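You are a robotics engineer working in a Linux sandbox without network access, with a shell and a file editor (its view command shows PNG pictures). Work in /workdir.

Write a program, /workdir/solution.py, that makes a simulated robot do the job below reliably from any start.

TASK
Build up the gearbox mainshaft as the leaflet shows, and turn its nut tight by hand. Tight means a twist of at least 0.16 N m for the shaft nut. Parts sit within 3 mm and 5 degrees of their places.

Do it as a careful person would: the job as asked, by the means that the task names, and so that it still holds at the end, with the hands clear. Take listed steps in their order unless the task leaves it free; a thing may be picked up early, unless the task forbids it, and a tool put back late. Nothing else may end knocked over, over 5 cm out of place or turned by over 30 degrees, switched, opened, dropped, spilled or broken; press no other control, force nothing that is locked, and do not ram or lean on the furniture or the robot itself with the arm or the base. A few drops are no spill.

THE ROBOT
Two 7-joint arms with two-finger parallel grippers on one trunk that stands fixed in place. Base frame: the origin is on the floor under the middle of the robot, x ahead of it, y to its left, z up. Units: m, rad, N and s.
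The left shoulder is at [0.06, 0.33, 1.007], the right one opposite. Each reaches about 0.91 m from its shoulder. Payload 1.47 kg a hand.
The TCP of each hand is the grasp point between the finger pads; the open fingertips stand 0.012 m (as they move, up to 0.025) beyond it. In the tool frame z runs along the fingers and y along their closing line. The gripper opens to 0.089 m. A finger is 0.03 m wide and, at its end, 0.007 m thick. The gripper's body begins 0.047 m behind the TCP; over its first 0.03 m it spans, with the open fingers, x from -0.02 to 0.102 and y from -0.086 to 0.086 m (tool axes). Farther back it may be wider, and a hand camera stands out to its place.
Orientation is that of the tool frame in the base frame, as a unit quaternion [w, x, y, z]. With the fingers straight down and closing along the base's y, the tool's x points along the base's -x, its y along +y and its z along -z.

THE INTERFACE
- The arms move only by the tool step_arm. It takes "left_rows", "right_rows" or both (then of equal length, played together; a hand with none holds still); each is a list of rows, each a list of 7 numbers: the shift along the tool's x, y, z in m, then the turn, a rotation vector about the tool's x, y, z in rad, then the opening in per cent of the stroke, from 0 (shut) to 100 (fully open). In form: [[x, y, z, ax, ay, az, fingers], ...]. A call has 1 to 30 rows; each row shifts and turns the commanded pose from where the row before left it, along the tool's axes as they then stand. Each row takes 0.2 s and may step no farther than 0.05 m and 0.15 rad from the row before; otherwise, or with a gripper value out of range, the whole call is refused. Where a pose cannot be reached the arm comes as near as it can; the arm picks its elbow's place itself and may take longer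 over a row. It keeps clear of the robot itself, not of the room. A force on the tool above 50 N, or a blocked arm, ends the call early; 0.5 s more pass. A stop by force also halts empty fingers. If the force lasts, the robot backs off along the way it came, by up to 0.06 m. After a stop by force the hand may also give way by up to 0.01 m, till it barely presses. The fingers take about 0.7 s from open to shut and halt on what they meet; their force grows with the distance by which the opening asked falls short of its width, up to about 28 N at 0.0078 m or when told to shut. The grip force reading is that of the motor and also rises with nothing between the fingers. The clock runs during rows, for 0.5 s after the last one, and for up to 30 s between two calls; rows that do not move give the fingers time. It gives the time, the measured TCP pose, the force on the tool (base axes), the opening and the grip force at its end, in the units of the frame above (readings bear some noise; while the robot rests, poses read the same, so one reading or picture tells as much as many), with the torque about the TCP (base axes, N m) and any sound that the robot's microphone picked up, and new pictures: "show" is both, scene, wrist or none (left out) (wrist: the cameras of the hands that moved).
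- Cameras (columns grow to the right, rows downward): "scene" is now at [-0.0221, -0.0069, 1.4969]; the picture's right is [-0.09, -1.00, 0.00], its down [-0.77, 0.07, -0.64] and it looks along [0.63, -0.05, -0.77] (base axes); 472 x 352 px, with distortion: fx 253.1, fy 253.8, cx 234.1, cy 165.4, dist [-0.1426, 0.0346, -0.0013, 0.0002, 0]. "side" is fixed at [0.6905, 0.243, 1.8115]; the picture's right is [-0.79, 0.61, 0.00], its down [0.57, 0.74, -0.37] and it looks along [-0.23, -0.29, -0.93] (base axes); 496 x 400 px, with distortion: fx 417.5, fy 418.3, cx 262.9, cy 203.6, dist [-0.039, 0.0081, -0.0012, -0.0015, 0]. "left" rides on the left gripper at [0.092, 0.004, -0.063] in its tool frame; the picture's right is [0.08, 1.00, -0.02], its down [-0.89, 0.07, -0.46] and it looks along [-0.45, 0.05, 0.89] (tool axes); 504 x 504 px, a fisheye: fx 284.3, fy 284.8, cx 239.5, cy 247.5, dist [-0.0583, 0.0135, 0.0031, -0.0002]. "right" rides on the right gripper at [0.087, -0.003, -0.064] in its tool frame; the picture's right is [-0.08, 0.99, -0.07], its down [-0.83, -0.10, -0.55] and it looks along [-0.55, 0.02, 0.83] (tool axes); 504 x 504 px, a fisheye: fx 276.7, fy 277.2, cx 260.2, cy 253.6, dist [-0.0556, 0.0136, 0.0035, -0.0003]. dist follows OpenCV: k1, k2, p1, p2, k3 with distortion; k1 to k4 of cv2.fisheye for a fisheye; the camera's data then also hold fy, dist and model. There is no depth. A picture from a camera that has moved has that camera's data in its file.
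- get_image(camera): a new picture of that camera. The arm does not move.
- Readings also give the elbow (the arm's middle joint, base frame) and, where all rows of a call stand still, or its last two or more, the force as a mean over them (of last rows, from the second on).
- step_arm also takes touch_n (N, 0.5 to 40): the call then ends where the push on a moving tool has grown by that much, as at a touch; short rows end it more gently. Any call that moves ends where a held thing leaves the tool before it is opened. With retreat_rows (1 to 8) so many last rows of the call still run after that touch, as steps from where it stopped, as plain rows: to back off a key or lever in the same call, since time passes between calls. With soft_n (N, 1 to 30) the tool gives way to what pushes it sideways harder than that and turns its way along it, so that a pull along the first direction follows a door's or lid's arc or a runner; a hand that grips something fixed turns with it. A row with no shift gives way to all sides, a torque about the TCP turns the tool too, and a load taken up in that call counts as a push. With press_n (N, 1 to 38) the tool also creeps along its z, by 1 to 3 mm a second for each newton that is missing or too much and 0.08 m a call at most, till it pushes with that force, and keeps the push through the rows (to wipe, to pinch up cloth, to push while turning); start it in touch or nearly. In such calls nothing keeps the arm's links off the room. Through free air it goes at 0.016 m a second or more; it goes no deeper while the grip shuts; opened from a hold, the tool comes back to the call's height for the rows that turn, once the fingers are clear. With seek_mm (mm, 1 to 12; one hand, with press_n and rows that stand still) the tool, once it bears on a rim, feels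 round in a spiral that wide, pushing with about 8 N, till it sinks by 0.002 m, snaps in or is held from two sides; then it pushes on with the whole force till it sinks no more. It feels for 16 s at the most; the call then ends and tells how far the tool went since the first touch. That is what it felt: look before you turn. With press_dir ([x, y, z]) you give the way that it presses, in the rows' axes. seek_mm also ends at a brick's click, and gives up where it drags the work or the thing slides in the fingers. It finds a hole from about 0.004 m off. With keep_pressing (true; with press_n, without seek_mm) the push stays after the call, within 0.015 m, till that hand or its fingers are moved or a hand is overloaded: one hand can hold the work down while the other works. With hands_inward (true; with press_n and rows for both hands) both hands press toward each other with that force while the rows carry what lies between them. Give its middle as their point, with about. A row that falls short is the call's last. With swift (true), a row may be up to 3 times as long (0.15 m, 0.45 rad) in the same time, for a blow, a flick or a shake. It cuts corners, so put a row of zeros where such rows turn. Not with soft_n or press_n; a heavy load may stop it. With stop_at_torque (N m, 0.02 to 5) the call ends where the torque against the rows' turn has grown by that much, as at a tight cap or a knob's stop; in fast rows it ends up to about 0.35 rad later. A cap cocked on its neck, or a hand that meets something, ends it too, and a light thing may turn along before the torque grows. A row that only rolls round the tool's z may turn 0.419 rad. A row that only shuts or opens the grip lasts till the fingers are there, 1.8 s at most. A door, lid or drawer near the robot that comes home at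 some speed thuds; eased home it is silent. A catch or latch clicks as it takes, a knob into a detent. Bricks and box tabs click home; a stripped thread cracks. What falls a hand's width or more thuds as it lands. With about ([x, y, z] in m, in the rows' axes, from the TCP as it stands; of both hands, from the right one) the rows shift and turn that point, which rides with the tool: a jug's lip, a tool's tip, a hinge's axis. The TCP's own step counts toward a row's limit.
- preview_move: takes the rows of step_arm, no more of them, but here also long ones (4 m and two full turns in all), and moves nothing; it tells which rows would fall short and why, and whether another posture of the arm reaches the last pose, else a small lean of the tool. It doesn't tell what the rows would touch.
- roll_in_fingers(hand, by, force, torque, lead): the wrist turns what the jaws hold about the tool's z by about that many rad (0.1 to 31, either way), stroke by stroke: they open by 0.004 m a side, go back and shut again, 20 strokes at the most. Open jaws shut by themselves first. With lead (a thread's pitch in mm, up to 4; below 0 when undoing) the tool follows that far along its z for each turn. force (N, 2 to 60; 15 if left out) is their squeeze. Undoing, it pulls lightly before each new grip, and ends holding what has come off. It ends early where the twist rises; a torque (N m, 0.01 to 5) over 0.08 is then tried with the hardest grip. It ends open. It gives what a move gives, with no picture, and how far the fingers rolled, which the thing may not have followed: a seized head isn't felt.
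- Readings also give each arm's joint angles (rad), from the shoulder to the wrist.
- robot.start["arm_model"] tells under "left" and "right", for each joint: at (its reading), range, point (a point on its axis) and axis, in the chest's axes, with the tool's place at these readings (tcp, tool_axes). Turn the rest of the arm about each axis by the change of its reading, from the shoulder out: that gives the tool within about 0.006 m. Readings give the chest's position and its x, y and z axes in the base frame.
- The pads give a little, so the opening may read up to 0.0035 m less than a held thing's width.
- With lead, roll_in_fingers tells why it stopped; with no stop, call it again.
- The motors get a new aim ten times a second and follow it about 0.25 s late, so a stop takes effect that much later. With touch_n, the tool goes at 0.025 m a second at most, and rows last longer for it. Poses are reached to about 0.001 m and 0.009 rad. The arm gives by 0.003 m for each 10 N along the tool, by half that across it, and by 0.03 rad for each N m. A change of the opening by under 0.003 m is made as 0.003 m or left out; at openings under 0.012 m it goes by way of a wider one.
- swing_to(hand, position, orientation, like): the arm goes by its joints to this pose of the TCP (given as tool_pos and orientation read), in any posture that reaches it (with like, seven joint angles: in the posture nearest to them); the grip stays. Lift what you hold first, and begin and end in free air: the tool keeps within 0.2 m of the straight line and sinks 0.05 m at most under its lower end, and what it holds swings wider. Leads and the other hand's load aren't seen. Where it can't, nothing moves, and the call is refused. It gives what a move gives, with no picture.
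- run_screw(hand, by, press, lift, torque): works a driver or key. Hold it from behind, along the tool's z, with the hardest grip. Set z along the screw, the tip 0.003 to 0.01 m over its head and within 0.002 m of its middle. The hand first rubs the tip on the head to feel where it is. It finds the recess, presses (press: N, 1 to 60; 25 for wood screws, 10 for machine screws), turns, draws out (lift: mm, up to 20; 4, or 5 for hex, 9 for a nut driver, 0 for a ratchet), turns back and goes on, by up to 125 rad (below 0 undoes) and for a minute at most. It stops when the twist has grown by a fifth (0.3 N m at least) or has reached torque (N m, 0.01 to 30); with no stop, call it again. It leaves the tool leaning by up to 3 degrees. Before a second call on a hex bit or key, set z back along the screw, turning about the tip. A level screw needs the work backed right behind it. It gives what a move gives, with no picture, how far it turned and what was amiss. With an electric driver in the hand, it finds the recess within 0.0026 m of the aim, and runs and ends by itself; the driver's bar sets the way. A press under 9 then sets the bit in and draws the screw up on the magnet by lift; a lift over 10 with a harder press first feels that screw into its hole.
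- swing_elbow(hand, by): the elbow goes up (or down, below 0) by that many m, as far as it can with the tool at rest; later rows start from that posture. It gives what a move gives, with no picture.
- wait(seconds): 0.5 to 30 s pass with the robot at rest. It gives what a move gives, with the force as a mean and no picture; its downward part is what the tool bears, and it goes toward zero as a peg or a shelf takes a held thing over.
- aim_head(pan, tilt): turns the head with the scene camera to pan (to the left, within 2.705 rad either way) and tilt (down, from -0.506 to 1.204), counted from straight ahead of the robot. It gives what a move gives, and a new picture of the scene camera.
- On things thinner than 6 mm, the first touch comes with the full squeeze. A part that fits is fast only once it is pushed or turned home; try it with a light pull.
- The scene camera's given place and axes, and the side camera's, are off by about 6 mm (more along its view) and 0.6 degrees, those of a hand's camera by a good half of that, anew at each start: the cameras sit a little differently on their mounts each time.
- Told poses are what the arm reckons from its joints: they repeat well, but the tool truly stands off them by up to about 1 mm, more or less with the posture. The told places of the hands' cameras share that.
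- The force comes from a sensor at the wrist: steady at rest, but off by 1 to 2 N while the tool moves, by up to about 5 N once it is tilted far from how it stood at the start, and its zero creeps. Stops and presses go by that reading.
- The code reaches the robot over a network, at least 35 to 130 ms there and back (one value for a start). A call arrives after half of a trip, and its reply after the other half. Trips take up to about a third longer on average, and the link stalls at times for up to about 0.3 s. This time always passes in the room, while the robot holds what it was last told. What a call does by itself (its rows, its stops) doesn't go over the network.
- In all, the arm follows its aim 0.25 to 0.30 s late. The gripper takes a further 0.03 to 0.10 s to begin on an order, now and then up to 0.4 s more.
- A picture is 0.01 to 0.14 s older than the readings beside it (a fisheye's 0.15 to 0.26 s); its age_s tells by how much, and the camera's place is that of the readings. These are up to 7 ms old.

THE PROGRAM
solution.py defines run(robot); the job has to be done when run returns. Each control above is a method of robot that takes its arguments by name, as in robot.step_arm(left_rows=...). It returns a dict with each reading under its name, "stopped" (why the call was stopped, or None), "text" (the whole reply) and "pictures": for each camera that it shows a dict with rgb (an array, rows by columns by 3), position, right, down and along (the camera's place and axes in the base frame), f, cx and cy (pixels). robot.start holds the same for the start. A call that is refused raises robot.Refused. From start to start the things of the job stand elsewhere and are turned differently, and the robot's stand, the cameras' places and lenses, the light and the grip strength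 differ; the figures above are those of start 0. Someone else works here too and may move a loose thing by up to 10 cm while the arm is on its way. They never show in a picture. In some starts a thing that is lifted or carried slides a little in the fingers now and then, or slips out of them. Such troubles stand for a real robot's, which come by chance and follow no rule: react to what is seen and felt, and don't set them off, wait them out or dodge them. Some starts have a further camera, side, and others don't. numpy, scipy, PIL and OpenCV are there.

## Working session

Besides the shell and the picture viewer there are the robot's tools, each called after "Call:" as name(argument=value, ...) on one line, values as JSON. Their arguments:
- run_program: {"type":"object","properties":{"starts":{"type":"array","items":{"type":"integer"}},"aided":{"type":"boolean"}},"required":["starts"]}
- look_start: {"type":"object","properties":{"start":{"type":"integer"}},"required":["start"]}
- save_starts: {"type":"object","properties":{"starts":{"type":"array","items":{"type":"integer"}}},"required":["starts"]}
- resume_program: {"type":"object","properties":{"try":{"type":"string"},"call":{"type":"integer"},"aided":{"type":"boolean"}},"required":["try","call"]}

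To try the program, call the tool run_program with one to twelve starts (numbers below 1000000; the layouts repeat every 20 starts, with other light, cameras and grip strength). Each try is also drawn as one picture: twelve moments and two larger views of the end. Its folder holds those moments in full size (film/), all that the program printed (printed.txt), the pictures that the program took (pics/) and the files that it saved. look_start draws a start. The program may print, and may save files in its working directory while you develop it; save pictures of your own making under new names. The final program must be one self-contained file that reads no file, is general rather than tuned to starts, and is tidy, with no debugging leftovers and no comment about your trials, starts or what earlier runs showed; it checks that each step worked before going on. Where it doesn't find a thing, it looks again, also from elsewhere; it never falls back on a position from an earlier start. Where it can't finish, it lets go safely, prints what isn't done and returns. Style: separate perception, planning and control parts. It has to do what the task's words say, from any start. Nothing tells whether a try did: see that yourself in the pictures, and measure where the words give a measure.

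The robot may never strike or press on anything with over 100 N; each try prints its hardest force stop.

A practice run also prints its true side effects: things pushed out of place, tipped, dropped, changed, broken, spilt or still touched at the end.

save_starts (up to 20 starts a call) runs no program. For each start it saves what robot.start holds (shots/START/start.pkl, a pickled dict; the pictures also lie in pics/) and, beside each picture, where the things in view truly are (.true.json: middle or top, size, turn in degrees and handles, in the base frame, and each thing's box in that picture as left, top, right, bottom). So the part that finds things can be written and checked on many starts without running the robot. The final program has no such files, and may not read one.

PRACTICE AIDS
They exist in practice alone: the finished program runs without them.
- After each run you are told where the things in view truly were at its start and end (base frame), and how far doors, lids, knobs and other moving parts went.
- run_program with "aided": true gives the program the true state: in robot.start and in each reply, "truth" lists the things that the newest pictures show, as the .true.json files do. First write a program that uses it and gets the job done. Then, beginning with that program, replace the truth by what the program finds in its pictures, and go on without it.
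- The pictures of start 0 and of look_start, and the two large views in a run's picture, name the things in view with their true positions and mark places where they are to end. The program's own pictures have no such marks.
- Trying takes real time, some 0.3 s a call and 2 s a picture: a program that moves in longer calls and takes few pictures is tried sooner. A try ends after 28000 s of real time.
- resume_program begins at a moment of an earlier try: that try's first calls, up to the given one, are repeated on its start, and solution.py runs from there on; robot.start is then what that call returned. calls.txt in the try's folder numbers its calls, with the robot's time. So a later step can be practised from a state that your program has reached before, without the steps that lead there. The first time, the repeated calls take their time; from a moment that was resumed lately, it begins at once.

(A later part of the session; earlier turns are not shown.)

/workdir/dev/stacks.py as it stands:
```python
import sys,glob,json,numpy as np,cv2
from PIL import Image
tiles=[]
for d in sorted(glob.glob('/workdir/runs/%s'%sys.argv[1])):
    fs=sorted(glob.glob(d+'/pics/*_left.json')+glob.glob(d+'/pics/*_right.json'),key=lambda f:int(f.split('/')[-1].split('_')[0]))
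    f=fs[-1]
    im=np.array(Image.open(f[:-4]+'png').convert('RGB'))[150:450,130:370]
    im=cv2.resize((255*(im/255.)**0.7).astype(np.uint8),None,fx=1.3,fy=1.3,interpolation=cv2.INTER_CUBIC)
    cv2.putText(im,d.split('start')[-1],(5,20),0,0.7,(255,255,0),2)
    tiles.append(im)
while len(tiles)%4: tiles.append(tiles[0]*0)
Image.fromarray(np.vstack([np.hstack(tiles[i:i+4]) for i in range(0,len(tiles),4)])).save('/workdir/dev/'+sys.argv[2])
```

Call:
run_program(starts=[500,501,502,503,504,506,515,516,73120,48267,905553,261838])

```text
start 500: the program ran to its end; ended at 795 s after 335 calls; force stops 0; side effects: none; picture: runs/032_start500/film.png
truly, at the start (base frame, m): large bearing middle [0.573, 0.292, 0.748], turned 165.0 degrees; large gear middle [0.566, -0.267, 0.754], turned 69.0 degrees; synchro hub middle [0.524, -0.015, 0.753], turned 173.0 degrees; medium gear middle [0.642, -0.419, 0.752], turned 76.0 degrees; bronze spacer middle [0.57, 0.058, 0.747], turned 49.0 degrees; small gear middle [0.453, 0.114, 0.748], turned 10.0 degrees; small bearing middle [0.66, -0.205, 0.747], turned 107.0 degrees; synchro ring middle [0.486, -0.131, 0.745], turned 129.0 degrees; synchro ring middle [0.643, -0.309, 0.745], turned -148.0 degrees; shaft nut middle [0.726, 0.189, 0.748], turned -156.0 degrees
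truly, at the end (base frame, m): large bearing middle [0.614, -0.117, 0.777], turned 96.0 degrees; large gear middle [0.614, -0.117, 0.797], turned 104.0 degrees; synchro hub middle [0.614, -0.116, 0.821], turned 170.0 degrees; medium gear middle [0.614, -0.116, 0.844], turned 108.0 degrees; bronze spacer middle [0.614, -0.117, 0.86], turned 25.0 degrees; small gear middle [0.614, -0.117, 0.872], turned -20.0 degrees; small bearing middle [0.614, -0.116, 0.885], turned 138.0 degrees; synchro ring middle [0.614, -0.117, 0.833], turned 130.0 degrees; synchro ring middle [0.614, -0.117, 0.809], turned -115.0 degrees; shaft nut middle [0.614, -0.117, 0.898], turned 180.0 degrees
large gear: it is no longer where it was; looking again
The mainshaft is built up and its nut is tight.

start 501: the program ran to its end; ended at 894 s after 367 calls; force stops 0; side effects: none; picture: runs/032_start501/film.png
truly, at the start (base frame, m): large bearing middle [0.44, -0.05, 0.741], turned 3.0 degrees; large gear middle [0.394, 0.3, 0.746], turned -90.0 degrees; synchro hub middle [0.525, -0.081, 0.745], turned 73.0 degrees; medium gear middle [0.641, -0.226, 0.744], turned 98.0 degrees; bronze spacer middle [0.412, 0.03, 0.739], turned 150.0 degrees; small gear middle [0.551, 0.165, 0.74], turned -56.0 degrees; small bearing middle [0.472, -0.211, 0.739], turned -127.0 degrees; synchro ring middle [0.631, -0.028, 0.737], turned 11.0 degrees; synchro ring middle [0.566, 0.405, 0.737], turned 176.0 degrees; shaft nut middle [0.489, 0.267, 0.74], turned 173.0 degrees
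truly, at the end (base frame, m): large bearing middle [0.552, 0.043, 0.77], turned 7.0 degrees; large gear middle [0.551, 0.043, 0.789], turned -149.0 degrees; synchro hub middle [0.552, 0.043, 0.814], turned 78.0 degrees; medium gear middle [0.552, 0.043, 0.836], turned 123.0 degrees; bronze spacer middle [0.552, 0.043, 0.853], turned 147.0 degrees; small gear middle [0.552, 0.043, 0.865], turned -79.0 degrees; small bearing middle [0.551, 0.043, 0.878], turned -93.0 degrees; synchro ring middle [0.552, 0.043, 0.825], turned 136.0 degrees; synchro ring middle [0.552, 0.043, 0.802], turned 97.0 degrees; shaft nut middle [0.552, 0.043, 0.89], turned -46.0 degrees
large gear: it slipped out of the fingers; looking again
medium gear: it slipped out of the fingers; looking again
The mainshaft is built up and its nut is tight.

start 502: the program ran to its end; ended at 714 s after 303 calls; force stops 0; side effects: none; picture: runs/032_start502/film.png
truly, at the start (base frame, m): large bearing middle [0.413, 0.243, 0.75], turned -164.0 degrees; large gear middle [0.504, 0.253, 0.755], turned 167.0 degrees; synchro hub middle [0.564, -0.009, 0.754], turned -38.0 degrees; medium gear middle [0.373, 0.354, 0.753], turned 113.0 degrees; bronze spacer middle [0.556, -0.277, 0.748], turned 110.0 degrees; small gear middle [0.51, -0.099, 0.749], turned 103.0 degrees; small bearing middle [0.422, 0.067, 0.748], turned -116.0 degrees; synchro ring middle [0.434, -0.024, 0.746], turned 61.0 degrees; synchro ring middle [0.45, 0.357, 0.746], turned -53.0 degrees; shaft nut middle [0.628, -0.179, 0.749], turned 132.0 degrees
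truly, at the end (base frame, m): large bearing middle [0.513, 0.097, 0.779], turned 178.0 degrees; large gear middle [0.513, 0.096, 0.799], turned 159.0 degrees; synchro hub middle [0.514, 0.096, 0.823], turned -22.0 degrees; medium gear middle [0.514, 0.096, 0.846], turned 43.0 degrees; bronze spacer middle [0.513, 0.097, 0.862], turned 162.0 degrees; small gear middle [0.513, 0.096, 0.874], turned 123.0 degrees; small bearing middle [0.513, 0.096, 0.887], turned -124.0 degrees; synchro ring middle [0.513, 0.097, 0.811], turned 53.0 degrees; synchro ring middle [0.514, 0.096, 0.835], turned -93.0 degrees; shaft nut middle [0.513, 0.096, 0.9], turned -121.0 degrees
small bearing: the fingers did not close on it; looking again
The mainshaft is built up and its nut is tight.

start 503: the program ran to its end; ended at 838 s after 318 calls; force stops 0; side effects: none; picture: runs/032_start503/film.png
truly, at the start (base frame, m): large bearing middle [0.596, 0.321, 0.751], turned 146.0 degrees; large gear middle [0.662, 0.003, 0.756], turned 103.0 degrees; synchro hub middle [0.633, 0.217, 0.756], turned -44.0 degrees; medium gear middle [0.722, -0.208, 0.754], turned -123.0 degrees; bronze spacer middle [0.682, -0.094, 0.749], turned 64.0 degrees; small gear middle [0.735, 0.449, 0.75], turned 147.0 degrees; small bearing middle [0.488, 0.218, 0.749], turned -77.0 degrees; synchro ring middle [0.52, 0.024, 0.747], turned -46.0 degrees; synchro ring middle [0.549, -0.196, 0.747], turned -68.0 degrees; shaft nut middle [0.529, 0.385, 0.75], turned 160.0 degrees
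truly, at the end (base frame, m): large bearing middle [0.624, 0.108, 0.78], turned 92.0 degrees; large gear middle [0.624, 0.108, 0.801], turned 67.0 degrees; synchro hub middle [0.624, 0.109, 0.825], turned -109.0 degrees; medium gear middle [0.623, 0.108, 0.848], turned -83.0 degrees; bronze spacer middle [0.624, 0.109, 0.865], turned 84.0 degrees; small gear middle [0.624, 0.108, 0.878], turned 106.0 degrees; small bearing middle [0.624, 0.108, 0.891], turned -94.0 degrees; synchro ring middle [0.624, 0.108, 0.813], turned -50.0 degrees; synchro ring middle [0.624, 0.108, 0.837], turned -26.0 degrees; shaft nut middle [0.624, 0.108, 0.904], turned -138.0 degrees
medium gear: it is no longer where it was; looking again
The mainshaft is built up and its nut is tight.

start 504: the program ran to its end; ended at 658 s after 241 calls; force stops 0; side effects: none; picture: runs/032_start504/film.png
truly, at the start (base frame, m): large bearing middle [0.564, 0.29, 0.752], turned -171.0 degrees; large gear middle [0.603, 0.014, 0.757], turned -118.0 degrees; synchro hub middle [0.53, 0.519, 0.757], turned 63.0 degrees; medium gear middle [0.637, 0.225, 0.755], turned -75.0 degrees; bronze spacer middle [0.692, -0.06, 0.751], turned -24.0 degrees; small gear middle [0.468, 0.036, 0.752], turned -48.0 degrees; small bearing middle [0.576, -0.139, 0.751], turned -33.0 degrees; synchro ring middle [0.39, 0.199, 0.749], turned -65.0 degrees; synchro ring middle [0.475, 0.218, 0.749], turned 35.0 degrees; shaft nut middle [0.476, 0.372, 0.751], turned -132.0 degrees
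truly, at the end (base frame, m): large bearing middle [0.569, 0.163, 0.781], turned -38.0 degrees; large gear middle [0.569, 0.163, 0.801], turned -148.0 degrees; synchro hub middle [0.568, 0.163, 0.826], turned -8.0 degrees; medium gear middle [0.569, 0.163, 0.849], turned 145.0 degrees; bronze spacer middle [0.569, 0.163, 0.866], turned -13.0 degrees; small gear middle [0.569, 0.163, 0.878], turned -28.0 degrees; small bearing middle [0.569, 0.163, 0.891], turned -3.0 degrees; synchro ring middle [0.569, 0.163, 0.814], turned -137.0 degrees; synchro ring middle [0.569, 0.163, 0.838], turned -165.0 degrees; shaft nut middle [0.569, 0.163, 0.904], turned -179.0 degrees
The mainshaft is built up and its nut is tight.

start 506: the program ran to its end; ended at 754 s after 296 calls; force stops 0; side effects: none; picture: runs/032_start506/film.png
truly, at the start (base frame, m): large bearing middle [0.578, 0.357, 0.745], turned -43.0 degrees; large gear middle [0.643, -0.075, 0.75], turned -112.0 degrees; synchro hub middle [0.569, 0.185, 0.75], turned 47.0 degrees; medium gear middle [0.557, -0.139, 0.749], turned -34.0 degrees; bronze spacer middle [0.691, -0.292, 0.744], turned -158.0 degrees; small gear middle [0.635, 0.014, 0.745], turned -163.0 degrees; small bearing middle [0.5, 0.306, 0.744], turned 84.0 degrees; synchro ring middle [0.691, -0.173, 0.742], turned -145.0 degrees; synchro ring middle [0.461, 0.439, 0.742], turned 152.0 degrees; shaft nut middle [0.463, 0.156, 0.744], turned 79.0 degrees
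truly, at the end (base frame, m): large bearing middle [0.61, 0.104, 0.775], turned -92.0 degrees; large gear middle [0.61, 0.104, 0.795], turned -81.0 degrees; synchro hub middle [0.61, 0.104, 0.82], turned -4.0 degrees; medium gear middle [0.61, 0.104, 0.842], turned -13.0 degrees; bronze spacer middle [0.61, 0.104, 0.859], turned -118.0 degrees; small gear middle [0.61, 0.104, 0.872], turned 157.0 degrees; small bearing middle [0.61, 0.104, 0.885], turned 55.0 degrees; synchro ring middle [0.61, 0.104, 0.831], turned -106.0 degrees; synchro ring middle [0.61, 0.104, 0.807], turned 86.0 degrees; shaft nut middle [0.61, 0.104, 0.898], turned 141.0 degrees
The mainshaft is built up and its nut is tight.

start 515: the program ran to its end; ended at 761 s after 298 calls; force stops 0; side effects: none; picture: runs/032_start515/film.png
truly, at the start (base frame, m): large bearing middle [0.49, 0.075, 0.747], turned -41.0 degrees; large gear middle [0.47, 0.204, 0.752], turned 54.0 degrees; synchro hub middle [0.523, -0.087, 0.752], turned -3.0 degrees; medium gear middle [0.557, 0.182, 0.75], turned -75.0 degrees; bronze spacer middle [0.614, -0.278, 0.745], turned -111.0 degrees; small gear middle [0.794, -0.367, 0.746], turned -125.0 degrees; small bearing middle [0.575, -0.205, 0.745], turned 35.0 degrees; synchro ring middle [0.546, -0.418, 0.743], turned 105.0 degrees; synchro ring middle [0.651, 0.045, 0.743], turned 101.0 degrees; shaft nut middle [0.722, 0.287, 0.746], turned -140.0 degrees
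truly, at the end (base frame, m): large bearing middle [0.627, -0.086, 0.777], turned -76.0 degrees; large gear middle [0.627, -0.085, 0.797], turned -31.0 degrees; synchro hub middle [0.626, -0.086, 0.822], turned 16.0 degrees; medium gear middle [0.626, -0.086, 0.846], turned -101.0 degrees; bronze spacer middle [0.627, -0.086, 0.863], turned -90.0 degrees; small gear middle [0.626, -0.086, 0.875], turned -99.0 degrees; small bearing middle [0.627, -0.086, 0.888], turned 45.0 degrees; synchro ring middle [0.627, -0.086, 0.81], turned 159.0 degrees; synchro ring middle [0.627, -0.086, 0.834], turned 118.0 degrees; shaft nut middle [0.627, -0.086, 0.902], turned -158.0 degrees
The mainshaft is built up and its nut is tight.

start 516: the program ran to its end; ended at 673 s after 264 calls; force stops 0; side effects: none; picture: runs/032_start516/film.png
truly, at the start (base frame, m): large bearing middle [0.444, -0.483, 0.742], turned 141.0 degrees; large gear middle [0.595, -0.039, 0.748], turned -81.0 degrees; synchro hub middle [0.47, -0.254, 0.747], turned -115.0 degrees; medium gear middle [0.606, 0.063, 0.746], turned -61.0 degrees; bronze spacer middle [0.713, 0.127, 0.741], turned 97.0 degrees; small gear middle [0.556, -0.211, 0.742], turned 79.0 degrees; small bearing middle [0.517, -0.397, 0.741], turned -116.0 degrees; synchro ring middle [0.456, -0.01, 0.739], turned -115.0 degrees; synchro ring middle [0.657, -0.507, 0.739], turned -134.0 degrees; shaft nut middle [0.492, 0.124, 0.742], turned 120.0 degrees; mainshaft leaflet middle [0.725, -0.215, 0.859], turned -98.0 degrees
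truly, at the end (base frame, m): large bearing middle [0.579, -0.133, 0.771], turned -132.0 degrees; large gear middle [0.579, -0.133, 0.791], turned -31.0 degrees; synchro hub middle [0.579, -0.132, 0.815], turned -48.0 degrees; medium gear middle [0.579, -0.132, 0.837], turned -67.0 degrees; bronze spacer middle [0.579, -0.133, 0.854], turned 65.0 degrees; small gear middle [0.579, -0.133, 0.866], turned -31.0 degrees; small bearing middle [0.579, -0.133, 0.878], turned -75.0 degrees; synchro ring middle [0.579, -0.132, 0.803], turned -117.0 degrees; synchro ring middle [0.579, -0.132, 0.827], turned -104.0 degrees; shaft nut middle [0.579, -0.133, 0.891], turned -23.0 degrees
The mainshaft is built up and its nut is tight.

start 73120: the program ran to its end; ended at 759 s after 288 calls; force stops 0; side effects: none; picture: runs/032_start73120/film.png
truly, at the start (base frame, m): large bearing middle [0.573, 0.292, 0.748], turned 165.0 degrees; large gear middle [0.566, -0.267, 0.754], turned 69.0 degrees; synchro hub middle [0.524, -0.015, 0.753], turned 173.0 degrees; medium gear middle [0.642, -0.419, 0.752], turned 76.0 degrees; bronze spacer middle [0.57, 0.058, 0.747], turned 49.0 degrees; small gear middle [0.453, 0.114, 0.748], turned 10.0 degrees; small bearing middle [0.66, -0.205, 0.747], turned 107.0 degrees; synchro ring middle [0.486, -0.131, 0.745], turned 129.0 degrees; synchro ring middle [0.643, -0.309, 0.745], turned -148.0 degrees; shaft nut middle [0.726, 0.189, 0.748], turned -156.0 degrees
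truly, at the end (base frame, m): large bearing middle [0.614, -0.117, 0.777], turned 106.0 degrees; large gear middle [0.614, -0.116, 0.797], turned 103.0 degrees; synchro hub middle [0.614, -0.116, 0.821], turned 170.0 degrees; medium gear middle [0.613, -0.116, 0.844], turned 116.0 degrees; bronze spacer middle [0.614, -0.116, 0.86], turned 27.0 degrees; small gear middle [0.614, -0.116, 0.872], turned -20.0 degrees; small bearing middle [0.614, -0.116, 0.885], turned 137.0 degrees; synchro ring middle [0.614, -0.116, 0.833], turned 129.0 degrees; synchro ring middle [0.614, -0.116, 0.809], turned -111.0 degrees; shaft nut middle [0.614, -0.117, 0.898], turned 179.0 degrees
The mainshaft is built up and its nut is tight.

start 48267: the program ran to its end; ended at 644 s after 251 calls; force stops 0; side effects: none; picture: runs/032_start48267/film.png
truly, at the start (base frame, m): large bearing middle [0.372, -0.18, 0.744], turned 36.0 degrees; large gear middle [0.309, 0.308, 0.749], turned 30.0 degrees; synchro hub middle [0.462, -0.158, 0.748], turned 76.0 degrees; medium gear middle [0.436, 0.317, 0.747], turned 37.0 degrees; bronze spacer middle [0.556, -0.277, 0.742], turned 144.0 degrees; small gear middle [0.429, -0.273, 0.743], turned -131.0 degrees; small bearing middle [0.363, -0.05, 0.742], turned 107.0 degrees; synchro ring middle [0.431, 0.226, 0.74], turned 172.0 degrees; synchro ring middle [0.402, 0.405, 0.74], turned -124.0 degrees; shaft nut middle [0.515, 0.477, 0.743], turned 111.0 degrees; mainshaft leaflet middle [0.637, 0.161, 0.862], turned -77.0 degrees
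truly, at the end (base frame, m): large bearing middle [0.457, 0.094, 0.772], turned 118.0 degrees; large gear middle [0.456, 0.094, 0.791], turned -48.0 degrees; synchro hub middle [0.457, 0.094, 0.814], turned 135.0 degrees; medium gear middle [0.457, 0.093, 0.836], turned -3.0 degrees; bronze spacer middle [0.456, 0.094, 0.852], turned -170.0 degrees; small gear middle [0.457, 0.094, 0.864], turned -9.0 degrees; small bearing middle [0.457, 0.094, 0.876], turned 131.0 degrees; synchro ring middle [0.457, 0.094, 0.803], turned 151.0 degrees; synchro ring middle [0.456, 0.094, 0.826], turned 168.0 degrees; shaft nut middle [0.457, 0.094, 0.889], turned -54.0 degrees
The mainshaft is built up and its nut is tight.

start 905553: the program ran to its end; ended at 620 s after 245 calls; force stops 0; side effects: none; picture: runs/032_start905553/film.png
truly, at the start (base frame, m): large bearing middle [0.401, 0.325, 0.756], turned 94.0 degrees; large gear middle [0.427, 0.106, 0.761], turned 15.0 degrees; synchro hub middle [0.332, 0.059, 0.76], turned -50.0 degrees; medium gear middle [0.381, -0.057, 0.759], turned -39.0 degrees; bronze spacer middle [0.545, -0.227, 0.754], turned 161.0 degrees; small gear middle [0.456, -0.128, 0.755], turned 7.0 degrees; small bearing middle [0.456, -0.295, 0.754], turned 117.0 degrees; synchro ring middle [0.375, -0.239, 0.752], turned 136.0 degrees; synchro ring middle [0.403, 0.23, 0.752], turned 175.0 degrees; shaft nut middle [0.665, 0.311, 0.755], turned -9.0 degrees; mainshaft leaflet middle [0.674, 0.012, 0.886], turned -85.0 degrees
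truly, at the end (base frame, m): large bearing middle [0.481, -0.005, 0.785], turned 145.0 degrees; large gear middle [0.481, -0.004, 0.806], turned -7.0 degrees; synchro hub middle [0.481, -0.005, 0.831], turned -74.0 degrees; medium gear middle [0.48, -0.005, 0.854], turned -28.0 degrees; bronze spacer middle [0.481, -0.005, 0.871], turned -167.0 degrees; small gear middle [0.481, -0.005, 0.884], turned 29.0 degrees; small bearing middle [0.481, -0.005, 0.896], turned 157.0 degrees; synchro ring middle [0.481, -0.006, 0.843], turned -152.0 degrees; synchro ring middle [0.481, -0.005, 0.819], turned 100.0 degrees; shaft nut middle [0.481, -0.005, 0.91], turned -139.0 degrees
The mainshaft is built up and its nut is tight.

start 261838: the program ran to its end; ended at 622 s after 239 calls; force stops 0; side effects: none; picture: runs/032_start261838/film.png
truly, at the start (base frame, m): large bearing middle [0.489, 0.121, 0.754], turned -31.0 degrees; large gear middle [0.541, -0.095, 0.76], turned 136.0 degrees; synchro hub middle [0.385, 0.092, 0.759], turned 127.0 degrees; medium gear middle [0.424, 0.236, 0.758], turned -150.0 degrees; bronze spacer middle [0.528, 0.271, 0.753], turned -98.0 degrees; small gear middle [0.386, -0.17, 0.754], turned -160.0 degrees; small bearing middle [0.588, -0.198, 0.753], turned -43.0 degrees; synchro ring middle [0.434, -0.099, 0.751], turned -178.0 degrees; synchro ring middle [0.334, 0.23, 0.751], turned -106.0 degrees; shaft nut middle [0.463, -0.309, 0.753], turned -87.0 degrees
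truly, at the end (base frame, m): large bearing middle [0.499, 0.0, 0.784], turned -93.0 degrees; large gear middle [0.499, 0.0, 0.804], turned 152.0 degrees; synchro hub middle [0.499, 0.001, 0.829], turned 106.0 degrees; medium gear middle [0.499, 0.0, 0.852], turned 170.0 degrees; bronze spacer middle [0.499, 0.0, 0.868], turned -136.0 degrees; small gear middle [0.499, 0.0, 0.881], turned -140.0 degrees; small bearing middle [0.498, 0.001, 0.894], turned -13.0 degrees; synchro ring middle [0.499, 0.001, 0.817], turned -132.0 degrees; synchro ring middle [0.499, 0.001, 0.841], turned -157.0 degrees; shaft nut middle [0.498, 0.001, 0.907], turned 75.0 degrees
The mainshaft is built up and its nut is tight.
```

```bash
cd /workdir && cmp solution.py runs/032_start500/solution.py && cmp solution.py runs/030_start405/solution.py && echo same; cat runs/03[02]_*/printed.txt | sed 's/^[a-z ]*: //' | sort | uniq -c; grep -l slipped runs/03[02]_*/printed.txt | wc -l; cd dev && python stacks.py '032*' stacks032.png
```

```text
same
     24 The mainshaft is built up and its nut is tight.
      7 it is no longer where it was; looking again
      1 it may not be home; looking again
     10 it slipped out of the fingers; looking again
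      2 the fingers did not close on it; looking again
6
```

View /workdir/dev/stacks032.png

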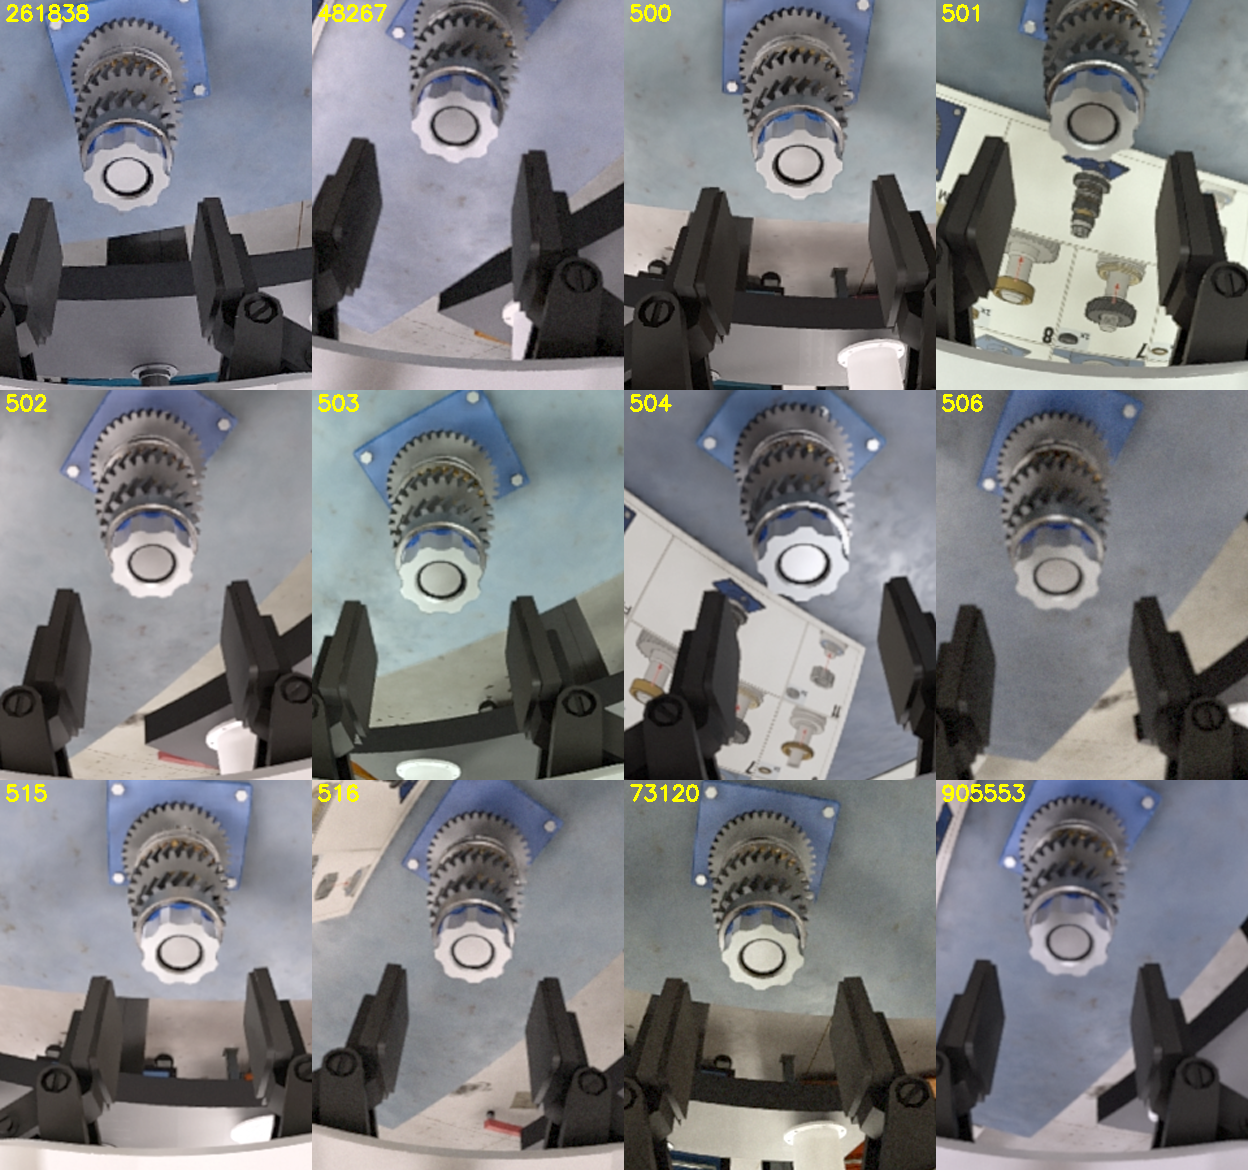

